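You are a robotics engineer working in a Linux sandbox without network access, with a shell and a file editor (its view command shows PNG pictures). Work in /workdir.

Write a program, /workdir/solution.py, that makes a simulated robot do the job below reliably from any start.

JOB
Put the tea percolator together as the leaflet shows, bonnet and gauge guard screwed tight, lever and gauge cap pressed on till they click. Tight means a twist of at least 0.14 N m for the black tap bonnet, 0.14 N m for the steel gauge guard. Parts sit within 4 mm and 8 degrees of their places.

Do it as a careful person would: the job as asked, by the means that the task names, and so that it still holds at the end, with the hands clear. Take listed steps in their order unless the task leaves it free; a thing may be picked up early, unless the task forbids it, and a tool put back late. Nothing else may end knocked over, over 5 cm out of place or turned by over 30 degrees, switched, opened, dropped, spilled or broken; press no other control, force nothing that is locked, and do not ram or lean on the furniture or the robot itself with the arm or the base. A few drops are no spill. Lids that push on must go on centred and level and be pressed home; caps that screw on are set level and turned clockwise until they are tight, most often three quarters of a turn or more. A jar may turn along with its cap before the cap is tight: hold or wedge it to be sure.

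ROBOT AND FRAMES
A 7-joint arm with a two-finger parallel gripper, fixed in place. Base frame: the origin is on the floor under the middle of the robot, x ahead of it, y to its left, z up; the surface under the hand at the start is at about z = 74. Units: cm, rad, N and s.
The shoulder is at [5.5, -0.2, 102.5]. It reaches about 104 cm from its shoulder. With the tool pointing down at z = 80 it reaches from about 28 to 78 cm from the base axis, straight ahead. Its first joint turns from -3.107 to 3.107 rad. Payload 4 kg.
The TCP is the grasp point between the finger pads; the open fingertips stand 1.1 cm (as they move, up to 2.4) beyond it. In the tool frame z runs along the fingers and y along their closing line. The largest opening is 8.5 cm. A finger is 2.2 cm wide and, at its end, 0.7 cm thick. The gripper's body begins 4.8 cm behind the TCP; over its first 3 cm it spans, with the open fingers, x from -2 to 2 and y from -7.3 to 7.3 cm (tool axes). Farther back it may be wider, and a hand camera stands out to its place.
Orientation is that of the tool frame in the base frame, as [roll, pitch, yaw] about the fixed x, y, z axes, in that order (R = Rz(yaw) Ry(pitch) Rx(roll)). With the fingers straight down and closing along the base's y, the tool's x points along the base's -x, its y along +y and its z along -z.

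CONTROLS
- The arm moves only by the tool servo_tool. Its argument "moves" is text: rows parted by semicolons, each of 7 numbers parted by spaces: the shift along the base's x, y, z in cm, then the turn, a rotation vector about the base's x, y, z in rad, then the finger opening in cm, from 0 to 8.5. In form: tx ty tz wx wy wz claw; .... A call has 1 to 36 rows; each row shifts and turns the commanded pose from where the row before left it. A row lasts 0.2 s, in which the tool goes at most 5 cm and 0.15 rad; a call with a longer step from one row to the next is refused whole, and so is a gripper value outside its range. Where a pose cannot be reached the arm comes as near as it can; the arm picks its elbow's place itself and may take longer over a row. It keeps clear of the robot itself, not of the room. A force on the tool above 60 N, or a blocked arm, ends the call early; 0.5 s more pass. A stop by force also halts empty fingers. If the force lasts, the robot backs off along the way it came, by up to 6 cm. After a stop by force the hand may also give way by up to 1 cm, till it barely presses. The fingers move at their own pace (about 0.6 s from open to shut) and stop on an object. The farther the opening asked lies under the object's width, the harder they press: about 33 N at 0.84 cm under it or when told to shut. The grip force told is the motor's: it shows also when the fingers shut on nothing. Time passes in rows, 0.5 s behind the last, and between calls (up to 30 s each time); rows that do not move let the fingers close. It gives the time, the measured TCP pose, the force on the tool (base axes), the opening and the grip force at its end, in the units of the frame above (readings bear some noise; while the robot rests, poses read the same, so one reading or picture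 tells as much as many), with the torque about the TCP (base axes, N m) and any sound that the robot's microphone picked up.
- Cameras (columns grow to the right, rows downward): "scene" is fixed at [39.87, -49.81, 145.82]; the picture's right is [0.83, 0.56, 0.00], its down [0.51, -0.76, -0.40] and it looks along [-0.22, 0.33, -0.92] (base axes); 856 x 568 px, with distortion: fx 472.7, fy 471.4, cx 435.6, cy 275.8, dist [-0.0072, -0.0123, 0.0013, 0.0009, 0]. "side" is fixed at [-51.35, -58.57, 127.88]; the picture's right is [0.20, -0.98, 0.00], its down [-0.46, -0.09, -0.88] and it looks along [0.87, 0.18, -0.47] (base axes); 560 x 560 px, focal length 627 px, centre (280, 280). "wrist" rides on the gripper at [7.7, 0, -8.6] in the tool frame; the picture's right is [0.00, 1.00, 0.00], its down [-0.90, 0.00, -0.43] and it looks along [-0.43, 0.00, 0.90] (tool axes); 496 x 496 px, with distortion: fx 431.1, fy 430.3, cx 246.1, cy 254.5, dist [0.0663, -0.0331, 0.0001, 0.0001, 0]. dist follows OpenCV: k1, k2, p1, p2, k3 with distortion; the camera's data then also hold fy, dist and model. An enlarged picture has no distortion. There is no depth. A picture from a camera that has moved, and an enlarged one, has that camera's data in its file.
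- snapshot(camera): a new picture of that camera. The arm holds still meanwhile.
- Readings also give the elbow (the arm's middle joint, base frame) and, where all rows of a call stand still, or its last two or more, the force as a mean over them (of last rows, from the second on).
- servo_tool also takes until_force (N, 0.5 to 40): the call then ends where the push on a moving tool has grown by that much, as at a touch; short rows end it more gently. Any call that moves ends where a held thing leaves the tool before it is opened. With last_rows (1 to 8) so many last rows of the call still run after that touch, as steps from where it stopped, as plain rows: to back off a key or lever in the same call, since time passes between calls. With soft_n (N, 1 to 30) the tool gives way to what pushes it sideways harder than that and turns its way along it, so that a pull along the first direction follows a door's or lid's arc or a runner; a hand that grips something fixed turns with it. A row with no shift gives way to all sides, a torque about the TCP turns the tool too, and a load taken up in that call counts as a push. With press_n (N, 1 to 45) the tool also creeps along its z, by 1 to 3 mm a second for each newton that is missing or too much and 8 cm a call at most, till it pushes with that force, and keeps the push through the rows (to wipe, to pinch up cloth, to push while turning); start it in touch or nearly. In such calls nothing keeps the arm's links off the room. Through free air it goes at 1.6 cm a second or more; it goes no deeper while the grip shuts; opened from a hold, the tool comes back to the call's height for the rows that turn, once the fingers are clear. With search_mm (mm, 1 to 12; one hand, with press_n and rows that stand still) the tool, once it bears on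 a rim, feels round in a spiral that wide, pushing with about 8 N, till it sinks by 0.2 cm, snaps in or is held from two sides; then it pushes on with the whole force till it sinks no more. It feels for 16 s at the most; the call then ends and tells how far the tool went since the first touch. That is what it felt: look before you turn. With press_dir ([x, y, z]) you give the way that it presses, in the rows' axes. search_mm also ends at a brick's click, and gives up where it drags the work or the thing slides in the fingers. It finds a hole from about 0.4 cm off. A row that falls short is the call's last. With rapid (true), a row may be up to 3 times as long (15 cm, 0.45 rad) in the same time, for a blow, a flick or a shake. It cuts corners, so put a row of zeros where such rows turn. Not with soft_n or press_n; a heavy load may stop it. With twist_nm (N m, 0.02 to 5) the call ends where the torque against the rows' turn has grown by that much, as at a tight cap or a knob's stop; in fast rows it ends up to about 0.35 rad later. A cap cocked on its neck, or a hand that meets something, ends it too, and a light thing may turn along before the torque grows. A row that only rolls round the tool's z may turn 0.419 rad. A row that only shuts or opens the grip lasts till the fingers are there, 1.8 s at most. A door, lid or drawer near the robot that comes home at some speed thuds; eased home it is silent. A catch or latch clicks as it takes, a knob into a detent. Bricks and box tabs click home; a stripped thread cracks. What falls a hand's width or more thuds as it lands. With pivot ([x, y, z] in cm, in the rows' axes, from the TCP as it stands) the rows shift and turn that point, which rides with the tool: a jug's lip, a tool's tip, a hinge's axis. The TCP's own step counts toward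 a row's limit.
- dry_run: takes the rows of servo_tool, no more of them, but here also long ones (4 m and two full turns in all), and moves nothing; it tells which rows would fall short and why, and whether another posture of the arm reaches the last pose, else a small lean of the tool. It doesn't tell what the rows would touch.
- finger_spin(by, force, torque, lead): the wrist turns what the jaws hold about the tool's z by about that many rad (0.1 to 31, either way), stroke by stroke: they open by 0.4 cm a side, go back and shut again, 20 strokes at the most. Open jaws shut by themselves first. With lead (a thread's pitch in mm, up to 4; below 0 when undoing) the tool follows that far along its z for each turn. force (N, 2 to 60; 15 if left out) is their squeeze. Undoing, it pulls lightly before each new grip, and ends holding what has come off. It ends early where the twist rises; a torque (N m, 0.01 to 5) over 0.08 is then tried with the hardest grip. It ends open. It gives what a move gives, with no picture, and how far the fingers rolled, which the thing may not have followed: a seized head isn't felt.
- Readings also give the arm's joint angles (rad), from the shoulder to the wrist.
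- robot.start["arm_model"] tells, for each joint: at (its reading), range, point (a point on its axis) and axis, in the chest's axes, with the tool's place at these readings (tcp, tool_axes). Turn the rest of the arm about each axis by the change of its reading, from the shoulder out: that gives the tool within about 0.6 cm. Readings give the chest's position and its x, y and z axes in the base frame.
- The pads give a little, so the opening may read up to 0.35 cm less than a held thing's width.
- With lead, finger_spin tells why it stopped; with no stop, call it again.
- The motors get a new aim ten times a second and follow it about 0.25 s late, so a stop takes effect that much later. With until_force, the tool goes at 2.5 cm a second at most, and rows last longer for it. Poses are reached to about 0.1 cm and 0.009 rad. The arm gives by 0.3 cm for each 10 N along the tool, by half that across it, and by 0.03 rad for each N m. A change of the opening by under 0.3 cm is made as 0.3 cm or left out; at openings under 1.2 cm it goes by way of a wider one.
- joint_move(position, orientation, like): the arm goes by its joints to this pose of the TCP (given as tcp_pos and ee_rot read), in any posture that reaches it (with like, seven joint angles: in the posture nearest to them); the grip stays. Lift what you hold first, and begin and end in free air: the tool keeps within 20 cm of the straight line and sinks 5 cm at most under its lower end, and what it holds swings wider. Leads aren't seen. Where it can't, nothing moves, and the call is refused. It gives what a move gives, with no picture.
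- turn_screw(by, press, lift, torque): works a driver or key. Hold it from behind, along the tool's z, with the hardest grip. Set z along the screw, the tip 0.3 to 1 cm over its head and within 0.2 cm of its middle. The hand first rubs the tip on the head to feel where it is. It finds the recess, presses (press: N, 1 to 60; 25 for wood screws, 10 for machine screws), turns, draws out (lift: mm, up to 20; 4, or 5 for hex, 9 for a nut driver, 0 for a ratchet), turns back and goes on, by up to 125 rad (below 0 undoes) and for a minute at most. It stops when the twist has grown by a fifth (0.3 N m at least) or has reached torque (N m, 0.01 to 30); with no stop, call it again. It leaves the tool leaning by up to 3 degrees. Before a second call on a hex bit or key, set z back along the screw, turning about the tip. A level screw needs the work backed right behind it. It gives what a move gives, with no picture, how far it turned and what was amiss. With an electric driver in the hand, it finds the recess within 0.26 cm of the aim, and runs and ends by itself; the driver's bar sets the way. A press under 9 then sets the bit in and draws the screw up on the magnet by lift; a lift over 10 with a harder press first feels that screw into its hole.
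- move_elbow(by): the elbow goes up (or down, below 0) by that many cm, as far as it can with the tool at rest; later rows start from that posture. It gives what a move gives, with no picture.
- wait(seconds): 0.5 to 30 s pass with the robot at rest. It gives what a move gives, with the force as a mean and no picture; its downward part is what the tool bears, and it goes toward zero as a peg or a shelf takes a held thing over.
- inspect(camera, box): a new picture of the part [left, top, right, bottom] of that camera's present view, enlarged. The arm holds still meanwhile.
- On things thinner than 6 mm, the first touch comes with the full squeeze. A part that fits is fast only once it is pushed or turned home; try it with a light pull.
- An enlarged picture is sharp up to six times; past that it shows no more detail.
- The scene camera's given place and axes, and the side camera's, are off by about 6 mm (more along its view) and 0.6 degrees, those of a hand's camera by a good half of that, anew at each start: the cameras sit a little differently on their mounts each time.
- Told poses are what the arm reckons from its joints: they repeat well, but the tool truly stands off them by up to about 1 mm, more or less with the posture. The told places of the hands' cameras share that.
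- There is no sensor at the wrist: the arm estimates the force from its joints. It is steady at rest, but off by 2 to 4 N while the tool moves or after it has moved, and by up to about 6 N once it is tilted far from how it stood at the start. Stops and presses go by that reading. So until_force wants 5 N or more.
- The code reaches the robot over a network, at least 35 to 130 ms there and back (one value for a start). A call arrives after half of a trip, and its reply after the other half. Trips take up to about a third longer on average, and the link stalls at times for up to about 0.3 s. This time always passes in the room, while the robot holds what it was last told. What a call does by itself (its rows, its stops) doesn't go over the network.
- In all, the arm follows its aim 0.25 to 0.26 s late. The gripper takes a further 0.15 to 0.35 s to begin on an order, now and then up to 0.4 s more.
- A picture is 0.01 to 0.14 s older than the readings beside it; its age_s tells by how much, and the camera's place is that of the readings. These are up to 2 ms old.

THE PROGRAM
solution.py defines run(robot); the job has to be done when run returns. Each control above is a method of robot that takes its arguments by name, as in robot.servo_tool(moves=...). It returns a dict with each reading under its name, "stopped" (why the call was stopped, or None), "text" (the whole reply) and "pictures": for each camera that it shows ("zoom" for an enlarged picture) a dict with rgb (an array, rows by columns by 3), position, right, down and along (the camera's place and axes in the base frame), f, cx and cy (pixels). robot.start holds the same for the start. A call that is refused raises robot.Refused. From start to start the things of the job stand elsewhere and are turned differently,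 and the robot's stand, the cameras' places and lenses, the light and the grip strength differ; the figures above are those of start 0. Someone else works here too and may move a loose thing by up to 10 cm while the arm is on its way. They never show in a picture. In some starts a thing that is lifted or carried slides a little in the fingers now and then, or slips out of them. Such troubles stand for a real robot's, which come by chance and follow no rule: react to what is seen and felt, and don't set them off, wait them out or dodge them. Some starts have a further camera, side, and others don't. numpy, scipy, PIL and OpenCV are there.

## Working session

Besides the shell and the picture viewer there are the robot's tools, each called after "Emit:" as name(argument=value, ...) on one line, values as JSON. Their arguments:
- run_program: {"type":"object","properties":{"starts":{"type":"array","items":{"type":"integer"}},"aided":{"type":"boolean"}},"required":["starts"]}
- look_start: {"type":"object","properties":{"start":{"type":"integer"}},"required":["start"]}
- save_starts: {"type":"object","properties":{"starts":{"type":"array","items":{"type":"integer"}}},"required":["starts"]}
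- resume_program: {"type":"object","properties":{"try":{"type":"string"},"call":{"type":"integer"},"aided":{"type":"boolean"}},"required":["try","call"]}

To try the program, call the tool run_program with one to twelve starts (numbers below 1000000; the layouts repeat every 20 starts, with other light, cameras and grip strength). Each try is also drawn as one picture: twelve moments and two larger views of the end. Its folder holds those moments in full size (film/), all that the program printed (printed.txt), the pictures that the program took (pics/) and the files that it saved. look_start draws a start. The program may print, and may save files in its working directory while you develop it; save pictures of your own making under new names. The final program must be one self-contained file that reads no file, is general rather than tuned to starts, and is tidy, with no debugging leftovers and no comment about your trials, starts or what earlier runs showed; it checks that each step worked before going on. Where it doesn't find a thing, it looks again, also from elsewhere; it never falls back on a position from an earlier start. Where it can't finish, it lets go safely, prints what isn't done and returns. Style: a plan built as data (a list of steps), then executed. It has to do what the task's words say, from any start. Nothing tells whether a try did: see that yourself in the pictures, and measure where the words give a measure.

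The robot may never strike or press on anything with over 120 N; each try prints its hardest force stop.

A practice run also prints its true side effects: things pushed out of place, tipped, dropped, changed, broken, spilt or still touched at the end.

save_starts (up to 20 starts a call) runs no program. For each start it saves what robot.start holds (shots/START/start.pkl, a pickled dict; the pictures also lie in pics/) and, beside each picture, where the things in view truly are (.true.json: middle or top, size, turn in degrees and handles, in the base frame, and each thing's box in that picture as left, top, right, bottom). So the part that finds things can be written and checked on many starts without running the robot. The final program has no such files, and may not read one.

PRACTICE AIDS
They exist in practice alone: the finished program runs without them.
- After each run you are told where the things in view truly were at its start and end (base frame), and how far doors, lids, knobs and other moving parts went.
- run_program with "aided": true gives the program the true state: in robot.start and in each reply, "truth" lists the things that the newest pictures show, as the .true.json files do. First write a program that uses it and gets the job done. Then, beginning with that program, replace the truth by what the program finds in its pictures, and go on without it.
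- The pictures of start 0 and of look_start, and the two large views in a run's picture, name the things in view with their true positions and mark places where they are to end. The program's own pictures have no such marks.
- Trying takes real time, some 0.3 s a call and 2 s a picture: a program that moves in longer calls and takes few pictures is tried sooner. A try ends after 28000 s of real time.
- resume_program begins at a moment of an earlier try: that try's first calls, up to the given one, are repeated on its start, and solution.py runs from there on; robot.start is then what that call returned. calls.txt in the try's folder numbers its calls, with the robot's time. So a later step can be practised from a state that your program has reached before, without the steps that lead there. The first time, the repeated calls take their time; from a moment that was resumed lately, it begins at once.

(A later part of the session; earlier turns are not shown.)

```bash
cd /workdir; sed -n 1260,1650p solution.py
```

```text
                if share * colour_match(found, [shot], others) < .15:
                    del self.loose[name]
        if len(self.loose) < known:
            raise Trouble('something has been moved')

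    def examine(self, name, thing, span, rise=.01):
        """Takes a close picture of a thing. Gives its pose and how well it shows."""
        shot, others = self.arm.zoom(thing.skin(), span + .3), self.things(name)
        found, share = find_near([shot], thing, span, others, rise, 1e-4 if thing.shape.round else .05)
        return found, share

    # Taking a part

    def merit(self, p, R, opening, points, wanted):
        """How good a pose is for the hand: room round it and above it, and a wrist that is not wound up."""
        if self.arm.stretch(p + 7 * UP, R) > .98:
            return -20.
        wrist = abs(self.arm.winding(p, R))
        space = min(room(points, p + rise * UP, R, opening) for rise in (0, 4, 8))
        return min(space, wanted) - .05 * wrist - 3 * (wrist > 2.6) - 20 * (space < -.1)

    def choose(self, name, ways):
        """Of the grips, each with its goals, the grip and goal that leave the hand most room at both ends."""
        thing, known, chosen = self.loose[name], {}, (-10., None, None)
        here, there = self.obstacles(thing.p, name), self.obstacles(ways[0][1][0].p, name)

        def placing(grip, goal):
            p, R = grip.on(goal)
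            key = tuple(np.round(np.r_[p, R.ravel(), grip.width], 2))
            if key not in known:
                known[key] = self.merit(p, R, grip.width + 1, there, .8)
            return known[key] - .03 * np.linalg.norm(turn_between(thing.R, goal.R))

        takings = [(self.merit(*grip.on(thing), grip.opening, here, 1.2) - grip.cost, grip, goals)
                   for grip, goals in ways]
        for taking, grip, goals in ranked(takings):
            if taking + .8 > chosen[0] and self.arm.posture(*grip.on(thing)) is not None:
                for score, goal in ranked((taking + placing(grip, goal), goal) for goal in goals)[:8]:
                    if score > chosen[0] and self.arm.posture(*grip.on(goal)) is not None:
                        chosen = score, grip, goal
        _, grip, goal = chosen
        if not grip:
            raise Stuck('the hand cannot get at it')
        return grip, goal

    def holding(self):
        return self.grip.width / 2 < self.arm.width < self.grip.width + .4 and self.arm.reply['gripper_force'] > 2

    def grasp(self, step, thing, grip):
        """Comes down round a part, shuts the fingers on it and lifts it a little."""
        arm, name = self.arm, step.part
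        self.traces[name], self.grip = [thing], grip
        del self.loose[name]
        if arm.move(*grip.on(thing), step=1, rest=1, until_force=10)['stopped']:
            tips = [arm.p + arm.R @ (0, side * (grip.opening / 2 + .5), fingertip(grip.opening)) for side in (1, -1)]
            rise = arm.p[2] + .35 - grip.on(thing)[0][2]
            if rise > .8:
                self.bumps += tips
                raise Trouble('the fingers meet something')
            thing = thing.moved(max(rise, 0) * UP)
            arm.move(*grip.on(thing))
        arm.settle(*grip.on(thing))
        if self.examine(name, thing, .3, .1)[1] < .3:
            raise Trouble('it is not between the fingers')
        arm.move(opening=grip.width - step.squeeze, rest=4)
        if not self.holding():
            raise Trouble('it is not in the fingers')
        self.held, self.origin = Thing(thing.shape, (thing.p - arm.p) @ arm.R * (1, 0, 1), arm.R.T @ thing.R), thing
        if thing.tilt > .5:
            self.held = Thing(thing.shape, (thing.p - arm.p) @ arm.R, self.held.R)
        self.lift(3)

    def lift(self, height):
        if self.arm.move(self.arm.aim_p + height * UP, step=1.5, until_force=15)['stopped']:
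            self.arm.move(rest=3)
            if self.holding():
                self.held = None
                raise Trouble('it is caught')
            raise Trouble('it has slipped out')

    def take(self, step, end):
        """Takes an upright part. Gives the pose in which it is to end: at any turn, or in line with the body."""
        name, thing, seat = step.part, self.loose[step.part], end + step.seat * UP
        if thing.shape.round:
            turns = [turn(yaw * UP) @ thing.tipped_to(0).R for yaw in np.radians(range(0, 360, 15))]
        else:
            turns = [turn(np.pi * UP * (self.body.R[:, 0] @ thing.R[:, 0] < 0)) @ self.body.R]
        grip, goal = self.choose(name, [(grip, [Thing(thing.shape, seat, R) for R in turns]) for grip in grips(step)])
        p, R = grip.on(thing)
        self.travel_over(p, R, grip.opening)
        self.check_neighbours()
        self.descend(np.r_[p[:2], thing.p[2] + thing.shape.height + 7], R)
        found, share = self.examine(name, thing, .7)
        if share < .33:
            del self.loose[name]
            raise Trouble('it is not where it was')
        self.grasp(step, found, grip)
        return goal

    def check_grip(self, step):
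        """Makes sure that the part is still held, and follows it if it has slid in the fingers."""
        if not self.holding():
            raise Trouble('it has slipped out')
        arm, held = self.arm, self.held_thing()
        shot = arm.zoom(held.skin(), 1.5)
        found, share = find_held(shot, held, self.things())
        if share > .3 and np.linalg.norm(found.p - held.p) > .25:
            self.held = Thing(held.shape, (found.p - arm.p) @ arm.R, arm.R.T @ found.R)

    # Setting a part down

    def pose_for(self, p, R):
        """The tool's pose that puts the held part's foot at p, turned by R."""
        R = R @ self.held.R.T
        return p - R @ self.held.p, R

    def held_thing(self):
        return Thing(self.held.shape, self.arm.p + self.arm.R @ self.held.p, self.arm.R @ self.held.R)

    def level(self):
        """The height of the held part's foot over the table."""
        return self.held_thing().p[2] - TABLE

    def open_hand(self, margin=1.):
        self.arm.move(opening=max(self.arm.opening, self.grip.width + margin), rest=3)
        self.held = None

    def put_down(self, step, place):
        p, R = self.pose_for(place.p, place.R)
        self.travel(p + 4 * UP, R)
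        self.check_grip(step)
        p, R = self.pose_for(place.p, place.R)
        self.arm.move(p - 1.5 * UP, R, step=.4, until_force=6)
        self.relax()
        self.open_hand(1.4)
        self.traces[step.part] = [place]
        self.go(self.arm.p + 5 * UP, step=1.5)

    def stand_up(self, step):
        """Takes a fallen part, turns it toward its foot as far as the hand can, and sets it on the bench."""
        name, thing, ways = step.part, self.loose[step.part], []
        free = [p for p in self.bench if all(np.hypot(*(self.obstacles(p, name) - p).T[:2]) > thing.shape.radius + 1)]
        options = turnings(thing) if free else []
        for side, angle, cost in options:
            turned = [Thing(thing.shape, thing.p, turn(yaw * UP) @ raising(side, angle) @ thing.R)
                      for yaw in np.radians(range(0, 360, 20))]
            goals = [goal.moved(p - np.r_[goal.middle[:2], goal.bottom]) for goal in turned for p in free]
            ways += [(grip, goals) for grip in leaning_grips(thing, side, angle, cost)[:300 // len(options)]]
        if not ways:
            raise Stuck('it has fallen and cannot be stood up')
        grip, goal = self.choose(name, ways)
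        p, R = grip.on(thing)
        self.travel(p + 6 * UP, R, grip.opening)
        self.grasp(step, thing, grip)
        self.put_down(step, goal)

    # Fitting a part

    def carry(self, step, goal, entry):
        """Brings the held part to just over its place. The pan comes in from the side, under the tap."""
        arm, p, aside = self.arm, entry + (step.mouth + .4) * UP, np.zeros(3)
        if step.sideways:
            aside = np.r_[(self.pose_for(p, goal.R)[0] - p)[:2], 0]
            aside *= 9 / np.linalg.norm(aside)
        if np.linalg.norm(self.held_thing().p - p) > 7:
            over, R = self.pose_for(p + aside + (6 if step.sideways else 3.5) * UP, goal.R)
            self.travel_over(over, R)
            self.check_body()
            self.descend(over, R)
            self.check_grip(step)
            if step.sideways:
                arm.move(*self.pose_for(p + aside, goal.R), step=1, until_force=8)
        arm.move(*self.pose_for(p, goal.R), step=1., rest=1, until_force=8)

    def press(self, force):
        self.arm.move(rest=8, press_n=force, press_dir=DOWN)
        self.relax()

    def relax(self):
        """Takes back the push that the arm still exerts."""
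        self.arm.aim_p = self.arm.p - .03 * max(self.arm.force[2] - 1.5, 0) * UP
        self.arm.move(self.arm.p)

    def lower(self, step, goal, entry, end):
        """Lowers the part into its place. Where it stands on the edge it is lifted and tried a little aside."""
        arm, stop = self.arm, step.seat + THREAD * (step.finish == 'screw')
        gentle = step.squeeze < .9 and not step.guide
        depth = stop - (.1 if gentle else .7)
        for x, y in (0, 0), (.2, 0), (-.2, 0), (0, .2), (0, -.2), (.4, 0), (-.4, 0):
            aside = tool(heading(arm.R[:, 0])) @ (x, y, 0)
            start = entry + aside + (step.mouth + .4) * UP
            if x or y:
                self.lift(step.mouth + .4 - self.level())
            arm.settle(*self.pose_for(start, goal.R))
            touched = arm.move(arm.aim_p + end + aside + depth * UP - start, step=.3, until_force=6)['stopped']
            if self.level() > stop + .2 or not self.holding():
                self.check_grip(step)
            if not (touched or gentle):
                raise Trouble('its seat is not felt')
            if self.level() > stop + .2:
                self.press(11)
            if self.level() < stop + (.9 if step.finish == 'click' else .38):
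                return
        raise Trouble('it does not go in')

    def click(self, step):
        for force in step.push, 1.4 * step.push:
            self.press(force)
            if any('snap' in sound or 'click' in sound for sound in self.arm.heard):
                return
        raise Trouble('it does not click')

    def roll(self, angle, swing, drop=0., **options):
        """Turns the hand clockwise about the vertical while it sinks by `drop`. Gives the angle that it went."""
        arm, before, n = self.arm, heading(self.arm.R[:, 0]), int(np.ceil(abs(angle) / swing))
        arm.send([[0, 0, -drop / n, 0, 0, -angle / n, arm.opening]] * n, **options)
        return angle / 2 + wrap(before - heading(arm.R[:, 0]) - angle / 2)

    def regrip(self, step, tips, azimuth):
        """Lets go of a part on its thread and grips it again, upright, with the fingertips at `tips`."""
        arm, p = self.arm, tips + fingertip(step.width) * UP
        arm.move(opening=step.width + .9, rest=3)
        if arm.R[2, 2] > -.998:
            arm.move(p + .3 * UP, tool(heading(arm.R[:, 0])))
        angle = arm.winding(p, arm.R) - wrap(azimuth - arm.outward(p))
        if abs(angle) > .02:
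            self.roll(angle, .41)
        arm.move(p, tool(azimuth), step=2)
        arm.settle(p, tool(azimuth))
        arm.move(opening=0, rest=3)

    def screw(self, step, end):
        """Spins the part down its thread stroke by stroke, then turns it slowly until the twist stays high."""
        arm, full, turned, twists = self.arm, TURNS * 2 * np.pi, 0., Twists([self.arm.reply['moment'][2]])

        def tips(angle):
            return end + (step.seat + step.grip + THREAD * max(1 - angle / full, 0)) * UP

        square = arm.R[2, 2] < -.998 and arm.p[2] - fingertip(step.width) - tips(0)[2] < .2
        left = arm.winding(arm.p, arm.R) + STROKE / 2 if square else 0
        for _ in range(70):
            if left < .3:
                self.regrip(step, tips(turned), arm.outward(end) + STROKE / 2)
                twists.idle.append(arm.reply['moment'][2])
                left = STROKE
            free = turned < full - 1.2
            angle = min(left, full - .9 - turned) if free else .3
            got = self.roll(angle, .3 if free else .05, (tips(turned) - tips(turned + angle))[2], twist_nm=HALT)
            turned, left = turned + got, 0 if free and got < .3 else left - got
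            if not free:
                twists.note(arm.reply)
            elif not arm.reply['stopped']:
                twists.idle.append(arm.reply['moment'][2])
            if step.collar and (turned > full + 1 or twists.tight()):
                return self.tighten_by_collar(step, end, Twists(twists.idle))
            if turned > full - .5 and twists.tight():
                return
        raise Stuck('it jams on its thread' if turned < full - .5 else 'it does not get tight')

    def tighten_by_collar(self, step, end, twists):
        """Reaches down a slim part and presses on its collar while turning it."""
        facing = heading(-self.body.R[:, 0]) + .45
        self.regrip(step, end + (step.seat + step.grip) * UP, facing)
        for _ in range(14):
            self.regrip(step, end + (step.seat + step.collar) * UP, facing)
            self.arm.move(rest=8, press_n=26)
            for _ in range(4):
                self.roll(.2, .05, twist_nm=HALT, press_n=26)
                twists.note(self.arm.reply)
            self.relax()
            if twists.tight():
                return
        raise Stuck('it does not get tight')

    def release(self, step, goal):
        """Lets go of a part and makes sure that it sits in its place."""
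        arm, name = self.arm, step.part
        self.open_hand()
        self.fitted[name], self.traces[name] = goal, [goal]
        if step.sideways:
            self.go(arm.aim_p + 1.5 * UP)
            self.go(arm.aim_p + np.r_[(arm.p - goal.p)[:2] * 1.8, 2])
        else:
            self.go(np.r_[arm.aim_p[:2], goal.p[2] + goal.shape.height + 6])
        across = arm.R[:, 0] @ self.body.R[:, 1]
        if step.socket == 'gauge' and abs(across) < .9:
            self.look_at(goal.p + goal.shape.height * UP, heading(np.copysign(1, across) * self.body.R[:, 1]))
        found, share = self.examine(name, goal, .5)
        if step.finish == 'set' and (share < .25 or np.linalg.norm(found.p - goal.p) > .35):
            del self.fitted[name]
            raise Trouble('it is not seen in its place')
        self.fitted[name] = found if share > .25 else goal

    def prepare(self, step):
        """Makes sure that the loose parts' places are known, and that the step's part stands on its foot."""
        for name in self.missing():
            if name == step.part or name not in self.lost:
                thing = self.search(name)
                if thing:
                    self.loose[name], self.traces[name] = thing, [thing]
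                else:
                    self.lost.add(name)
        if step.part not in self.loose:
            raise Stuck('it is not found')
        if not self.bench:
            pan = self.loose['drip pan']
            self.bench = [np.r_[(pan.p + y * pan.R[:, 1])[:2], TABLE + TRAY] for y in (-3, 0, 3)]
        if 'drip pan' in self.fitted and len(self.views) < 3:
            front = self.body.p + self.body.R @ (TAP - 2, 0, 0)
            self.views.append((front, self.view(front)))
        for _ in range(5):
            if self.loose[step.part].tilt < .6:
                return
            self.stand_up(step)
            found = self.scrutinise(step.part, self.traces[step.part][0], 3)
            if not found:
                raise Trouble('it has rolled away')
            self.loose[step.part] = found
        raise Stuck('it does not stay on its foot')

    def perform(self, step):
        self.prepare(step)
        entry, end = self.measure(step)
        goal = self.take(step, end)
        self.carry(step, goal, entry)
        self.arm.heard.clear()
        self.lower(step, goal, entry, end)
        if step.finish == 'screw':
            self.screw(step, end)
        elif step.finish == 'click':
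            self.click(step)
        elif step.push:
            self.press(step.push)
        self.release(step, goal)

    def let_go(self, step, put_back):
        """Frees the hand after trouble: what it holds goes back to where it came from."""
        arm = self.arm
        arm.move(rest=3)
        try:
            if put_back and self.held and self.holding():
                self.lift(max(step.mouth + 1 - self.level(), .5))
                self.put_down(step, self.origin)
        except Trouble as why:
            print(f'{step.part}: {why}')
            if self.held and self.holding():
                arm.move(np.r_[arm.p[:2], TABLE], step=.5, until_force=6)
        if self.held:
            last = self.held_thing()
            self.fallen.add(step.part)
            if last.p[2] > TABLE + step.seat - 1 and abs(self.body.local(last.middle)[1]) < 2:
                self.traces[step.part].insert(0, Thing(last.shape, np.r_[last.p[:2], TABLE + step.seat], last.R))
        if self.grip:
            self.open_hand(1.6)
        arm.move(arm.p + 4 * UP)

    def do(self, step):
        for attempt in range(ATTEMPTS):
            try:
                if attempt or not self.views:
                    self.find_body()
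                if not self.views:
                    self.measure(step)
                    self.survey()
                return self.perform(step)
            except (Trouble, ValueError, cv2.error) as why:
                print(f'{step.part}: {why}; trying again')
                self.wary = True
                self.let_go(step, True)
                if step.part in self.fitted:
                    return
        raise Stuck('it keeps going wrong')

    def run(self):
        for _ in range(4):
            if self.arm.calibrate():
                break
            self.arm.move(self.arm.p + (5, 3, 1), turn(.4 * UP) @ self.arm.R)
        for number, step in enumerate(PLAN):
            try:
                self.do(step)
            except (Stuck, Trouble) as why:
                print(f'{step.part}: {why}. Not done:', ', '.join(rest.part for rest in PLAN[number:]))
                self.let_go(step, False)
                break
        self.arm.move(self.arm.within_reach(np.r_[self.arm.p[:2], self.cruise() + 4], self.arm.R))


def run(robot):
    Job(robot).run()
```

Emit:
run_program(starts=[200,201,202,203,204,205,206,207,208,209], aided=false)

```text
start 200: the program ran to its end; ended at 776 s after 473 calls; force stops 0; side effects: none; picture: runs/041_start200/film.png
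truly, at the start (base frame, cm): tea percolator middle [30.8, -31.7, 85.2], turned -135.0 degrees; white valve cup middle [28.7, -55.0, 75.9], turned -134.0 degrees; brass plunger middle [9.9, -38.5, 77.2], turned -134.0 degrees; orange gauge seal middle [14.4, -69.5, 75.2], turned -134.0 degrees; clear gauge tube middle [5.7, -42.8, 78.7], turned -134.0 degrees; steel riser stem middle [-1.6, -51.0, 80.8], turned -134.0 degrees; steel tea basket middle [66.9, -15.4, 76.4], turned -135.0 degrees; steel basket cover middle [57.0, -25.3, 75.7], turned -135.0 degrees; percolator lid middle [49.6, -8.0, 76.8], turned -135.0 degrees; grey drip pan middle [18.0, -51.0, 75.4], turned -134.0 degrees; black tap bonnet middle [23.1, -60.1, 75.8], turned -134.0 degrees; red tap lever middle [18.8, -64.9, 77.5], turned -134.0 degrees; steel gauge guard middle [7.0, -53.0, 78.9], turned -134.0 degrees; blue gauge cap middle [2.4, -57.9, 75.9], turned -134.0 degrees; teal parts tray middle [54.5, -12.9, 74.7], turned -135.0 degrees
truly, at the end (base frame, cm): tea percolator middle [30.8, -31.7, 85.2], turned -136.0 degrees; white valve cup middle [23.2, -23.9, 85.7], turned -134.0 degrees; brass plunger middle [23.2, -23.8, 87.8], turned -120.0 degrees; orange gauge seal middle [27.4, -28.3, 86.0], turned -104.0 degrees; clear gauge tube middle [27.5, -28.2, 91.1], turned -104.0 degrees; steel riser stem middle [35.6, -36.6, 88.4], turned -104.0 degrees; steel tea basket middle [35.5, -36.6, 91.5], turned -164.0 degrees; percolator lid middle [35.7, -36.6, 98.1], turned -165.0 degrees; grey drip pan middle [23.3, -23.8, 75.8], turned -136.0 degrees; black tap bonnet middle [23.1, -23.8, 86.6], turned -58.0 degrees; red tap lever middle [23.1, -23.8, 91.1], turned -135.0 degrees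; steel gauge guard middle [27.4, -28.2, 89.3], turned -103.0 degrees; blue gauge cap middle [27.4, -28.2, 94.5], turned -104.0 degrees

start 201: the program ran to its end; ended at 915 s after 528 calls; force stops 0; side effects: none; picture: runs/041_start201/film.png
truly, at the start (base frame, cm): tea percolator middle [39.5, 9.0, 85.2], turned -90.0 degrees; white valve cup middle [54.5, -9.0, 75.9], turned -90.0 degrees; brass plunger middle [29.5, -10.0, 77.2], turned -90.0 degrees; orange gauge seal middle [54.2, -29.3, 75.2], turned -90.0 degrees; clear gauge tube middle [29.5, -16.0, 78.7], turned -90.0 degrees; steel riser stem middle [29.8, -27.0, 80.8], turned -90.0 degrees; steel tea basket middle [52.5, 44.0, 76.4], turned -90.0 degrees; steel basket cover middle [52.5, 30.0, 75.7], turned -90.0 degrees; percolator lid middle [35.0, 37.0, 76.8], turned -90.0 degrees; grey drip pan middle [44.0, -13.5, 75.4], turned -90.0 degrees; black tap bonnet middle [54.0, -16.5, 75.8], turned -90.0 degrees; red tap lever middle [54.2, -23.0, 77.5], turned -90.0 degrees; steel gauge guard middle [37.5, -22.5, 78.9], turned -90.0 degrees; blue gauge cap middle [37.5, -29.2, 75.9], turned -90.0 degrees; teal parts tray middle [42.0, -19.0, 75.1], turned -90.0 degrees
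truly, at the end (base frame, cm): tea percolator middle [39.4, 9.0, 85.2], turned -90.0 degrees; white valve cup middle [28.5, 9.1, 85.7], turned -74.0 degrees; brass plunger middle [28.5, 9.1, 87.8], turned -44.0 degrees; orange gauge seal middle [34.6, 9.0, 86.0], turned -60.0 degrees; clear gauge tube middle [34.5, 9.1, 91.1], turned -45.0 degrees; steel riser stem middle [46.3, 9.0, 88.4], turned -30.0 degrees; steel tea basket middle [46.3, 9.0, 91.5], turned -120.0 degrees; steel basket cover middle [46.2, 8.9, 94.2], turned -104.0 degrees; percolator lid middle [46.4, 9.0, 98.1], turned -120.0 degrees; grey drip pan middle [28.6, 9.0, 75.8], turned -90.0 degrees; black tap bonnet middle [28.4, 9.1, 86.6], turned -15.0 degrees; red tap lever middle [28.4, 9.1, 91.1], turned -89.0 degrees; steel gauge guard middle [34.5, 9.0, 89.3], turned -44.0 degrees; blue gauge cap middle [34.5, 9.0, 94.5], turned -30.0 degrees
stem: it has slipped out; trying again

start 202: the program ran to its end; ended at 1022 s after 540 calls; force stops 0; side effects: none; picture: runs/041_start202/film.png
truly, at the start (base frame, cm): tea percolator middle [38.6, -40.4, 85.2], turned -132.0 degrees; white valve cup middle [35.7, -62.6, 75.9], turned -135.0 degrees; brass plunger middle [17.3, -45.6, 77.2], turned -135.0 degrees; orange gauge seal middle [21.2, -76.7, 75.2], turned -135.0 degrees; clear gauge tube middle [13.1, -49.8, 78.7], turned -135.0 degrees; steel riser stem middle [5.5, -57.8, 80.8], turned -135.0 degrees; steel tea basket middle [75.6, -20.9, 76.4], turned 51.0 degrees; steel basket cover middle [65.1, -32.1, 75.7], turned 25.0 degrees; percolator lid middle [56.7, -14.2, 76.8], turned -134.0 degrees; grey drip pan middle [25.1, -58.3, 75.4],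 turned -135.0 degrees; black tap bonnet middle [30.1, -67.5, 75.8], turned -135.0 degrees; red tap lever middle [25.6, -72.3, 77.5], turned -135.0 degrees; steel gauge guard middle [14.2, -60.1, 78.9], turned -135.0 degrees; blue gauge cap middle [9.4, -64.8, 75.9], turned -135.0 degrees; teal parts tray middle [61.7, -19.0, 74.7], turned -134.0 degrees
truly, at the end (base frame, cm): tea percolator middle [38.6, -40.4, 85.2], turned -132.0 degrees; white valve cup middle [30.6, -33.0, 85.7], turned -135.0 degrees; brass plunger middle [30.6, -33.0, 87.8], turned -120.0 degrees; orange gauge seal middle [35.0, -37.1, 86.0], turned -143.0 degrees; clear gauge tube middle [35.0, -37.0, 91.1], turned -135.0 degrees; steel riser stem middle [43.6, -45.0, 88.4], turned -105.0 degrees; steel tea basket middle [43.6, -44.9, 91.5], turned 21.0 degrees; percolator lid middle [43.7, -45.0, 98.1], turned -164.0 degrees; grey drip pan middle [30.5, -32.9, 75.8], turned -132.0 degrees; black tap bonnet middle [30.5, -33.0, 86.6], turned 150.0 degrees; red tap lever middle [30.5, -33.0, 91.1], turned -131.0 degrees; steel gauge guard middle [35.0, -37.1, 89.3], turned -120.0 degrees; blue gauge cap middle [35.0, -37.1, 94.5], turned -120.0 degrees
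bonnet: it is not between the fingers; trying again

start 203: the program ran to its end; ended at 784 s after 486 calls; force stops 0; side effects: none; picture: runs/041_start203/film.png
truly, at the start (base frame, cm): tea percolator middle [30.7, -39.2, 85.2], turned -135.0 degrees; white valve cup middle [28.7, -62.6, 75.9], turned -135.0 degrees; brass plunger middle [10.3, -45.6, 77.2], turned -135.0 degrees; orange gauge seal middle [14.1, -76.7, 75.2], turned -135.0 degrees; clear gauge tube middle [6.0, -49.8, 78.7], turned -135.0 degrees; steel riser stem middle [-1.5, -57.8, 80.8], turned -135.0 degrees; steel tea basket middle [67.5, -23.5, 76.4], turned -124.0 degrees; steel basket cover middle [54.0, -36.2, 75.7], turned 25.0 degrees; percolator lid middle [47.4, -16.2, 76.8], turned -135.0 degrees; grey drip pan middle [18.1, -58.3, 75.4], turned -135.0 degrees; black tap bonnet middle [23.0, -67.5, 75.8], turned -135.0 degrees; red tap lever middle [18.6, -72.3, 77.5], turned -135.0 degrees; steel gauge guard middle [7.1, -60.1, 78.9], turned -135.0 degrees; blue gauge cap middle [2.4, -64.8, 75.9], turned -135.0 degrees; teal parts tray middle [12.8, -60.8, 75.1], turned -135.0 degrees
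truly, at the end (base frame, cm): tea percolator middle [30.7, -39.2, 85.2], turned -135.0 degrees; white valve cup middle [22.9, -31.5, 85.7], turned -135.0 degrees; brass plunger middle [22.9, -31.5, 87.8], turned -121.0 degrees; orange gauge seal middle [27.3, -35.8, 86.0], turned -120.0 degrees; clear gauge tube middle [27.3, -35.7, 91.1], turned -105.0 degrees; steel riser stem middle [35.6, -43.9, 88.4], turned -105.0 degrees; steel tea basket middle [35.6, -43.9, 91.5], turned -139.0 degrees; steel basket cover middle [35.7, -43.9, 94.2], turned 25.0 degrees; percolator lid middle [35.5, -44.1, 98.1], turned -150.0 degrees; grey drip pan middle [22.9, -31.4, 75.8], turned -134.0 degrees; black tap bonnet middle [22.9, -31.4, 86.6], turned -120.0 degrees; red tap lever middle [22.9, -31.4, 91.1], turned -135.0 degrees; steel gauge guard middle [27.2, -35.7, 89.3], turned -105.0 degrees; blue gauge cap middle [27.2, -35.7, 94.5], turned -105.0 degrees

start 204: the program ran to its end; ended at 1059 s after 536 calls; force stops 0; side effects: none; picture: runs/041_start204/film.png
truly, at the start (base frame, cm): tea percolator middle [34.4, -42.7, 85.2], turned -133.0 degrees; white valve cup middle [32.2, -66.1, 75.9], turned -135.0 degrees; brass plunger middle [13.8, -49.1, 77.2], turned -135.0 degrees; orange gauge seal middle [17.6, -80.3, 75.2], turned -135.0 degrees; clear gauge tube middle [9.5, -53.4, 78.7], turned -135.0 degrees; steel riser stem middle [2.0, -61.4, 80.8], turned -135.0 degrees; steel tea basket middle [70.7, -22.4, 76.4], turned 85.0 degrees; steel basket cover middle [61.9, -35.5, 75.7], turned -129.0 degrees; percolator lid middle [52.7, -19.0, 76.8], turned -129.0 degrees; grey drip pan middle [21.6, -61.9, 75.4], turned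 -135.0 degrees; black tap bonnet middle [26.5, -71.1, 75.8], turned -135.0 degrees; red tap lever middle [22.1, -75.8, 77.5], turned -135.0 degrees; steel gauge guard middle [10.6, -63.6, 78.9], turned -135.0 degrees; blue gauge cap middle [5.9, -68.4, 75.9], turned -135.0 degrees
truly, at the end (base frame, cm): tea percolator middle [34.4, -42.7, 85.2], turned -133.0 degrees; white valve cup middle [26.4, -35.3, 85.7], turned -135.0 degrees; brass plunger middle [26.4, -35.3, 87.8], turned -120.0 degrees; orange gauge seal middle [30.9, -39.5, 86.0], turned -105.0 degrees; clear gauge tube middle [30.8, -39.4, 91.1], turned -120.0 degrees; steel riser stem middle [39.4, -47.5, 88.4], turned -105.0 degrees; steel tea basket middle [39.3, -47.5, 91.5], turned 69.0 degrees; percolator lid middle [39.4, -47.4, 98.1], turned -144.0 degrees; grey drip pan middle [26.5, -35.2, 75.8], turned -134.0 degrees; black tap bonnet middle [26.4, -35.2, 86.6], turned -139.0 degrees; red tap lever middle [26.4, -35.2, 91.1], turned -133.0 degrees; steel gauge guard middle [30.9, -39.4, 89.3], turned -119.0 degrees; blue gauge cap middle [30.9, -39.4, 94.5], turned -105.0 degrees
bonnet: it is not where it was; trying again

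start 205: the program ran to its end; ended at 1010 s after 510 calls; force stops 0; side effects: none; picture: runs/041_start205/film.png
truly, at the start (base frame, cm): tea percolator middle [39.5, -1.0, 85.2], turned -90.0 degrees; white valve cup middle [54.9, -18.9, 75.9], turned -90.0 degrees; brass plunger middle [29.9, -19.8, 77.2], turned -90.0 degrees; orange gauge seal middle [54.5, -39.2, 75.2], turned -90.0 degrees; clear gauge tube middle [29.9, -25.8, 78.7], turned -90.0 degrees; steel riser stem middle [30.2, -36.8, 80.8], turned -90.0 degrees; steel tea basket middle [53.0, 33.9, 76.4], turned -90.0 degrees; steel basket cover middle [53.8, 21.4, 75.7], turned -143.0 degrees; percolator lid middle [35.5, 26.9, 76.8], turned -90.0 degrees; grey drip pan middle [44.4, -23.3, 75.4], turned -90.0 degrees; black tap bonnet middle [54.4, -26.4, 75.8], turned -90.0 degrees; red tap lever middle [54.6, -32.9, 77.5], turned -90.0 degrees; steel gauge guard middle [37.9, -32.3, 78.9], turned -90.0 degrees; blue gauge cap middle [37.8, -39.0, 75.9], turned -90.0 degrees; teal parts tray middle [42.5, 26.9, 74.7], turned -90.0 degrees
truly, at the end (base frame, cm): tea percolator middle [39.4, -0.9, 85.2], turned -90.0 degrees; white valve cup middle [28.5, -0.9, 85.7], turned -76.0 degrees; brass plunger middle [28.5, -0.8, 87.8], turned -56.0 degrees; orange gauge seal middle [34.6, -1.0, 86.0], turned -75.0 degrees; clear gauge tube middle [34.6, -1.0, 91.1], turned -45.0 degrees; steel riser stem middle [46.3, -1.0, 88.4], turned -45.0 degrees; steel tea basket middle [46.3, -1.0, 91.5], turned -115.0 degrees; percolator lid middle [46.3, -0.9, 98.1], turned -135.0 degrees; grey drip pan middle [28.5, -0.8, 75.8], turned -89.0 degrees; black tap bonnet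 middle [28.5, -0.9, 86.6], turned -90.0 degrees; red tap lever middle [28.5, -0.9, 91.1], turned -89.0 degrees; steel gauge guard middle [34.6, -0.9, 89.3], turned -44.0 degrees; blue gauge cap middle [34.6, -0.9, 94.5], turned -75.0 degrees
drip pan: it has slipped out; trying again

start 206: the program ran to its end; ended at 822 s after 472 calls; force stops 0; side effects: none; picture: runs/041_start206/film.png
truly, at the start (base frame, cm): tea percolator middle [39.5, -1.0, 85.2], turned -90.0 degrees; white valve cup middle [54.5, -19.0, 75.9], turned -90.0 degrees; brass plunger middle [29.5, -20.0, 77.2], turned -90.0 degrees; orange gauge seal middle [54.2, -39.3, 75.2], turned -90.0 degrees; clear gauge tube middle [29.5, -26.0, 78.7], turned -90.0 degrees; steel riser stem middle [29.8, -37.0, 80.8], turned -90.0 degrees; steel tea basket middle [52.8, 33.4, 76.4], turned -90.0 degrees; steel basket cover middle [54.1, 21.1, 75.7], turned -150.0 degrees; percolator lid middle [35.3, 26.2, 76.8], turned -90.0 degrees; grey drip pan middle [44.0, -23.5, 75.4], turned -90.0 degrees; black tap bonnet middle [54.0, -26.5, 75.8], turned -90.0 degrees; red tap lever middle [54.2, -33.0, 77.5], turned -90.0 degrees; steel gauge guard middle [37.5, -32.5, 78.9], turned -90.0 degrees; blue gauge cap middle [37.5, -39.2, 75.9], turned -90.0 degrees; teal parts tray middle [42.0, -29.0, 75.1], turned -90.0 degrees
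truly, at the end (base frame, cm): tea percolator middle [39.4, -1.0, 85.2], turned -90.0 degrees; white valve cup middle [28.5, -0.9, 85.7], turned -75.0 degrees; brass plunger middle [28.5, -0.9, 87.8], turned -59.0 degrees; orange gauge seal middle [34.5, -1.1, 86.0], turned -60.0 degrees; clear gauge tube middle [34.6, -1.0, 91.1], turned -44.0 degrees; steel riser stem middle [46.3, -0.9, 88.4], turned -45.0 degrees; steel tea basket middle [46.3, -0.9, 91.5], turned -119.0 degrees; steel basket cover middle [46.2, -0.9, 94.2], turned -165.0 degrees; percolator lid middle [46.4, -1.0, 98.1], turned -120.0 degrees; grey drip pan middle [28.5, -0.9, 75.8], turned -91.0 degrees; black tap bonnet middle [28.4, -0.9, 86.6], turned -76.0 degrees; red tap lever middle [28.4, -0.9, 91.1], turned -90.0 degrees; steel gauge guard middle [34.5, -1.0, 89.3], turned -44.0 degrees; blue gauge cap middle [34.5, -1.0, 94.5], turned -45.0 degrees

start 207: the program ran to its end; ended at 789 s after 480 calls; force stops 0; side effects: none; picture: runs/041_start207/film.png
truly, at the start (base frame, cm): tea percolator middle [29.0, -37.6, 85.2], turned -138.0 degrees; white valve cup middle [25.1, -59.0, 75.9], turned -135.0 degrees; brass plunger middle [6.7, -42.1, 77.2], turned -135.0 degrees; orange gauge seal middle [10.6, -73.2, 75.2], turned -135.0 degrees; clear gauge tube middle [2.5, -46.3, 78.7], turned -135.0 degrees; steel riser stem middle [-5.1, -54.3, 80.8], turned -135.0 degrees; steel tea basket middle [62.2, -19.1, 76.4], turned -134.0 degrees; steel basket cover middle [52.4, -29.1, 75.7], turned -134.0 degrees; percolator lid middle [44.8, -11.9, 76.8], turned -134.0 degrees; grey drip pan middle [14.5, -54.8, 75.4], turned -135.0 degrees;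 black tap bonnet middle [19.5, -64.0, 75.8], turned -135.0 degrees; red tap lever middle [15.0, -68.7, 77.5], turned -135.0 degrees; steel gauge guard middle [3.6, -56.6, 78.9], turned -135.0 degrees; blue gauge cap middle [-1.2, -61.3, 75.9], turned -135.0 degrees; teal parts tray middle [49.8, -16.8, 74.7], turned -134.0 degrees
truly, at the end (base frame, cm): tea percolator middle [29.0, -37.6, 85.2], turned -139.0 degrees; white valve cup middle [21.8, -29.4, 85.7], turned -136.0 degrees; brass plunger middle [21.8, -29.4, 87.8], turned -105.0 degrees; orange gauge seal middle [25.8, -33.9, 86.0], turned -120.0 degrees; clear gauge tube middle [25.8, -33.9, 91.1], turned -104.0 degrees; steel riser stem middle [33.5, -42.6, 88.4], turned -105.0 degrees; steel tea basket middle [33.5, -42.6, 91.5], turned -172.0 degrees; steel basket cover middle [33.5, -42.7, 94.2], turned -165.0 degrees; percolator lid middle [33.5, -42.7, 98.1], turned -180.0 degrees; grey drip pan middle [21.7, -29.3, 75.8], turned -139.0 degrees; black tap bonnet middle [21.8, -29.4, 86.6], turned -120.0 degrees; red tap lever middle [21.8, -29.4, 91.1], turned -138.0 degrees; steel gauge guard middle [25.8, -33.9, 89.3], turned -104.0 degrees; blue gauge cap middle [25.8, -33.9, 94.5], turned -105.0 degrees

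start 208: the program ran to its end; ended at 242 s after 168 calls; force stops 0; side effects: none; picture: runs/041_start208/film.png
truly, at the start (base frame, cm): tea percolator middle [27.2, -35.7, 85.2], turned -135.0 degrees; white valve cup middle [25.6, -58.6, 75.9], turned -135.0 degrees; brass plunger middle [7.1, -41.8, 77.2], turned -135.0 degrees; orange gauge seal middle [11.1, -72.9, 75.2], turned -135.0 degrees; clear gauge tube middle [2.9, -46.0, 78.7], turned -135.0 degrees; steel riser stem middle [-4.6, -54.1, 80.8], turned -135.0 degrees; steel tea basket middle [60.1, -18.2, 76.4], turned 157.0 degrees; steel basket cover middle [51.3, -30.0, 75.7], turned -135.0 degrees; percolator lid middle [43.8, -12.7, 76.8], turned -135.0 degrees; grey drip pan middle [15.0, -54.4, 75.4], turned -135.0 degrees; black tap bonnet middle [20.0, -63.6, 75.8], turned -135.0 degrees; red tap lever middle [15.6, -68.4, 77.5], turned -135.0 degrees; steel gauge guard middle [4.0, -56.3, 78.9], turned -135.0 degrees; blue gauge cap middle [-0.7, -61.0, 75.9], turned -135.0 degrees; teal parts tray middle [9.7, -56.9, 75.1], turned -135.0 degrees
truly, at the end (base frame, cm): tea percolator middle [27.2, -35.7, 85.2], turned -135.0 degrees; white valve cup middle [25.6, -58.6, 75.9], turned -135.0 degrees; brass plunger middle [7.1, -41.8, 77.2], turned -135.0 degrees; orange gauge seal middle [11.1, -72.9, 75.2], turned -135.0 degrees; clear gauge tube middle [2.9, -46.0, 78.7], turned -135.0 degrees; steel riser stem middle [-4.6, -54.1, 80.8], turned -135.0 degrees; steel tea basket middle [60.1, -18.2, 76.4], turned 157.0 degrees; steel basket cover middle [51.3, -30.0, 75.7], turned -135.0 degrees; percolator lid middle [43.8, -12.7, 76.8], turned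 -135.0 degrees; grey drip pan middle [19.4, -27.9, 75.8], turned -135.0 degrees; black tap bonnet middle [20.0, -63.6, 75.8], turned -135.0 degrees; red tap lever middle [15.6, -68.4, 77.5], turned -135.0 degrees; steel gauge guard middle [4.0, -56.3, 78.9], turned -135.0 degrees; blue gauge cap middle [-0.7, -61.0, 75.9], turned -135.0 degrees; teal parts tray middle [9.7, -56.9, 75.1], turned -135.0 degrees; teal parts tray middle [48.8, -17.7, 74.7], turned -135.0 degrees
valve cup: the arm does not get there; trying again
valve cup: the arm does not get there; trying again
valve cup: the arm does not get there; trying again
valve cup: the arm does not get there; trying again
valve cup: the arm does not get there; trying again
valve cup: the arm does not get there; trying again
valve cup: the arm does not get there; trying again
valve cup: the arm does not get there; trying again
valve cup: the arm does not get there; trying again
valve cup: the arm does not get there; trying again
valve cup: it keeps going wrong. Not done: valve cup, plunger, bonnet, lever, seal, guard, tube, cap, stem, basket, cover, lid

start 209: the program ran to its end; ended at 844 s after 478 calls; force stops 0; side effects: none; picture: runs/041_start209/film.png
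truly, at the start (base frame, cm): tea percolator middle [30.7, -32.1, 85.2], turned -135.0 degrees; white valve cup middle [28.8, -55.2, 75.9], turned -132.0 degrees; brass plunger middle [9.4, -39.3, 77.2], turned -132.0 degrees; orange gauge seal middle [15.1, -70.2, 75.2], turned -132.0 degrees; clear gauge tube middle [5.4, -43.8, 78.7], turned -132.0 degrees; steel riser stem middle [-1.7, -52.3, 80.8], turned -132.0 degrees; steel tea basket middle [68.1, -13.0, 76.4], turned -84.0 degrees; steel basket cover middle [57.1, -25.4, 75.7], turned -135.0 degrees; percolator lid middle [49.8, -8.0, 76.8], turned -135.0 degrees; grey drip pan middle [17.9, -51.6, 75.4], turned -132.0 degrees; black tap bonnet middle [23.4, -60.5, 75.8], turned -132.0 degrees; red tap lever middle [19.3, -65.5, 77.5], turned -132.0 degrees; steel gauge guard middle [7.1, -54.0, 78.9], turned -132.0 degrees; blue gauge cap middle [2.7, -59.0, 75.9], turned -132.0 degrees; teal parts tray middle [12.8, -54.4, 75.1], turned -132.0 degrees
truly, at the end (base frame, cm): tea percolator middle [30.7, -32.1, 85.2], turned -135.0 degrees; white valve cup middle [23.1, -24.2, 85.7], turned -135.0 degrees; brass plunger middle [23.1, -24.2, 87.8], turned -118.0 degrees; orange gauge seal middle [27.3, -28.7, 86.0], turned -134.0 degrees; clear gauge tube middle [27.4, -28.5, 91.1], turned -103.0 degrees; steel riser stem middle [35.5, -36.9, 88.4], turned -102.0 degrees; steel tea basket middle [35.5, -36.9, 91.5], turned -113.0 degrees; steel basket cover middle [35.6, -36.9, 94.2], turned -150.0 degrees; percolator lid middle [35.7, -37.0, 98.1], turned -165.0 degrees; grey drip pan middle [23.1, -24.2, 75.8], turned -136.0 degrees; black tap bonnet middle [23.0, -24.3, 86.6], turned -131.0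 degrees; red tap lever middle [23.0, -24.3, 91.1], turned -135.0 degrees; steel gauge guard middle [27.3, -28.6, 89.3], turned -102.0 degrees; blue gauge cap middle [27.3, -28.6, 94.5], turned -102.0 degrees
```

View /workdir/runs/041_start208/film.png

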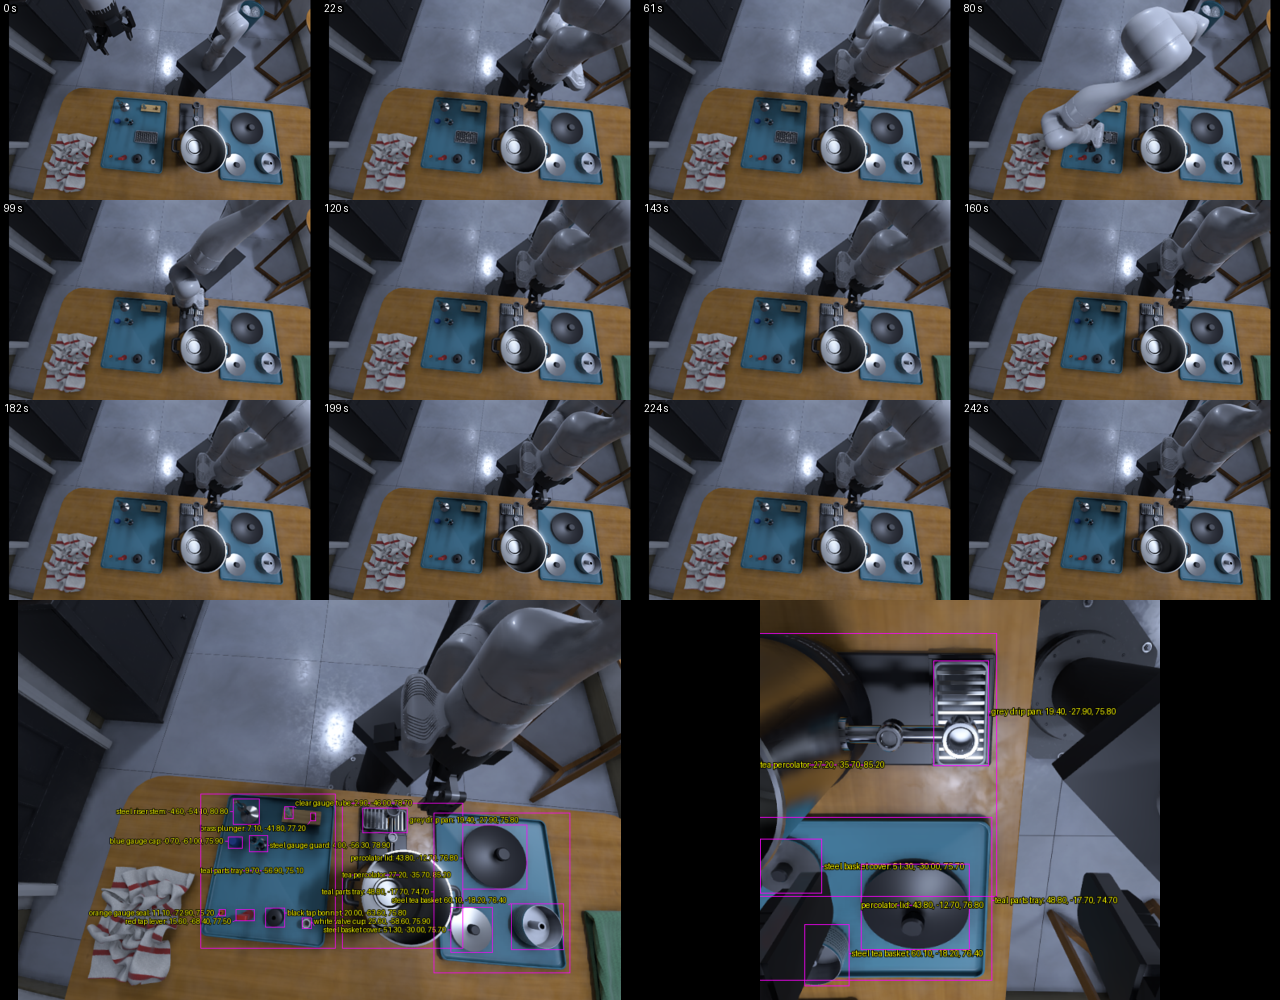

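```bash
cd /workdir; cp solution.py dev/final_v1.py; cp -r src dev/src_ctx8; ls runs/041_start208; sed -n 48,100p runs/041_start208/calls.txt | cut -c1-260
```

```text
calls.txt
film
film.png
pics
printed.txt
solution.py
48 76.5 s servo_tool
49 76.6 s inspect
50 79.8 s servo_tool
51 80.8 s servo_tool
52 80.9 s inspect
53 83.0 s servo_tool
54 84.8 s servo_tool
55 86.8 s servo_tool
56 88.6 s servo_tool
57 90.5 s servo_tool
58 90.6 s inspect
59 93.8 s servo_tool
60 98.2 s servo_tool
61 99.2 s servo_tool
62 100.8 s servo_tool
63 102.5 s servo_tool
64 103.3 s servo_tool
65 104.3 s servo_tool
66 104.4 s inspect
67 106.5 s servo_tool
68 110.2 s servo_tool
69 110.3 s inspect
70 110.5 s inspect
71 110.7 s inspect
72 110.8 s inspect
73 113.1 s servo_tool
74 113.2 s inspect
75 113.3 s inspect
76 113.5 s inspect
77 113.7 s inspect
78 117.3 s servo_tool
79 118.0 s servo_tool
80 118.8 s servo_tool
81 120.2 s servo_tool
82 121.6 s servo_tool
83 122.4 s servo_tool
84 122.5 s snapshot
85 125.9 s servo_tool
86 126.0 s snapshot
87 129.5 s servo_tool
88 130.3 s servo_tool
89 131.1 s servo_tool
90 132.5 s servo_tool
91 133.9 s servo_tool
92 134.8 s servo_tool
93 134.9 s snapshot
94 138.3 s servo_tool
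95 138.4 s snapshot
96 141.9 s servo_tool
97 143.1 s servo_tool
98 144.2 s servo_tool
99 145.6 s servo_tool
100 147.0 s servo_tool
```

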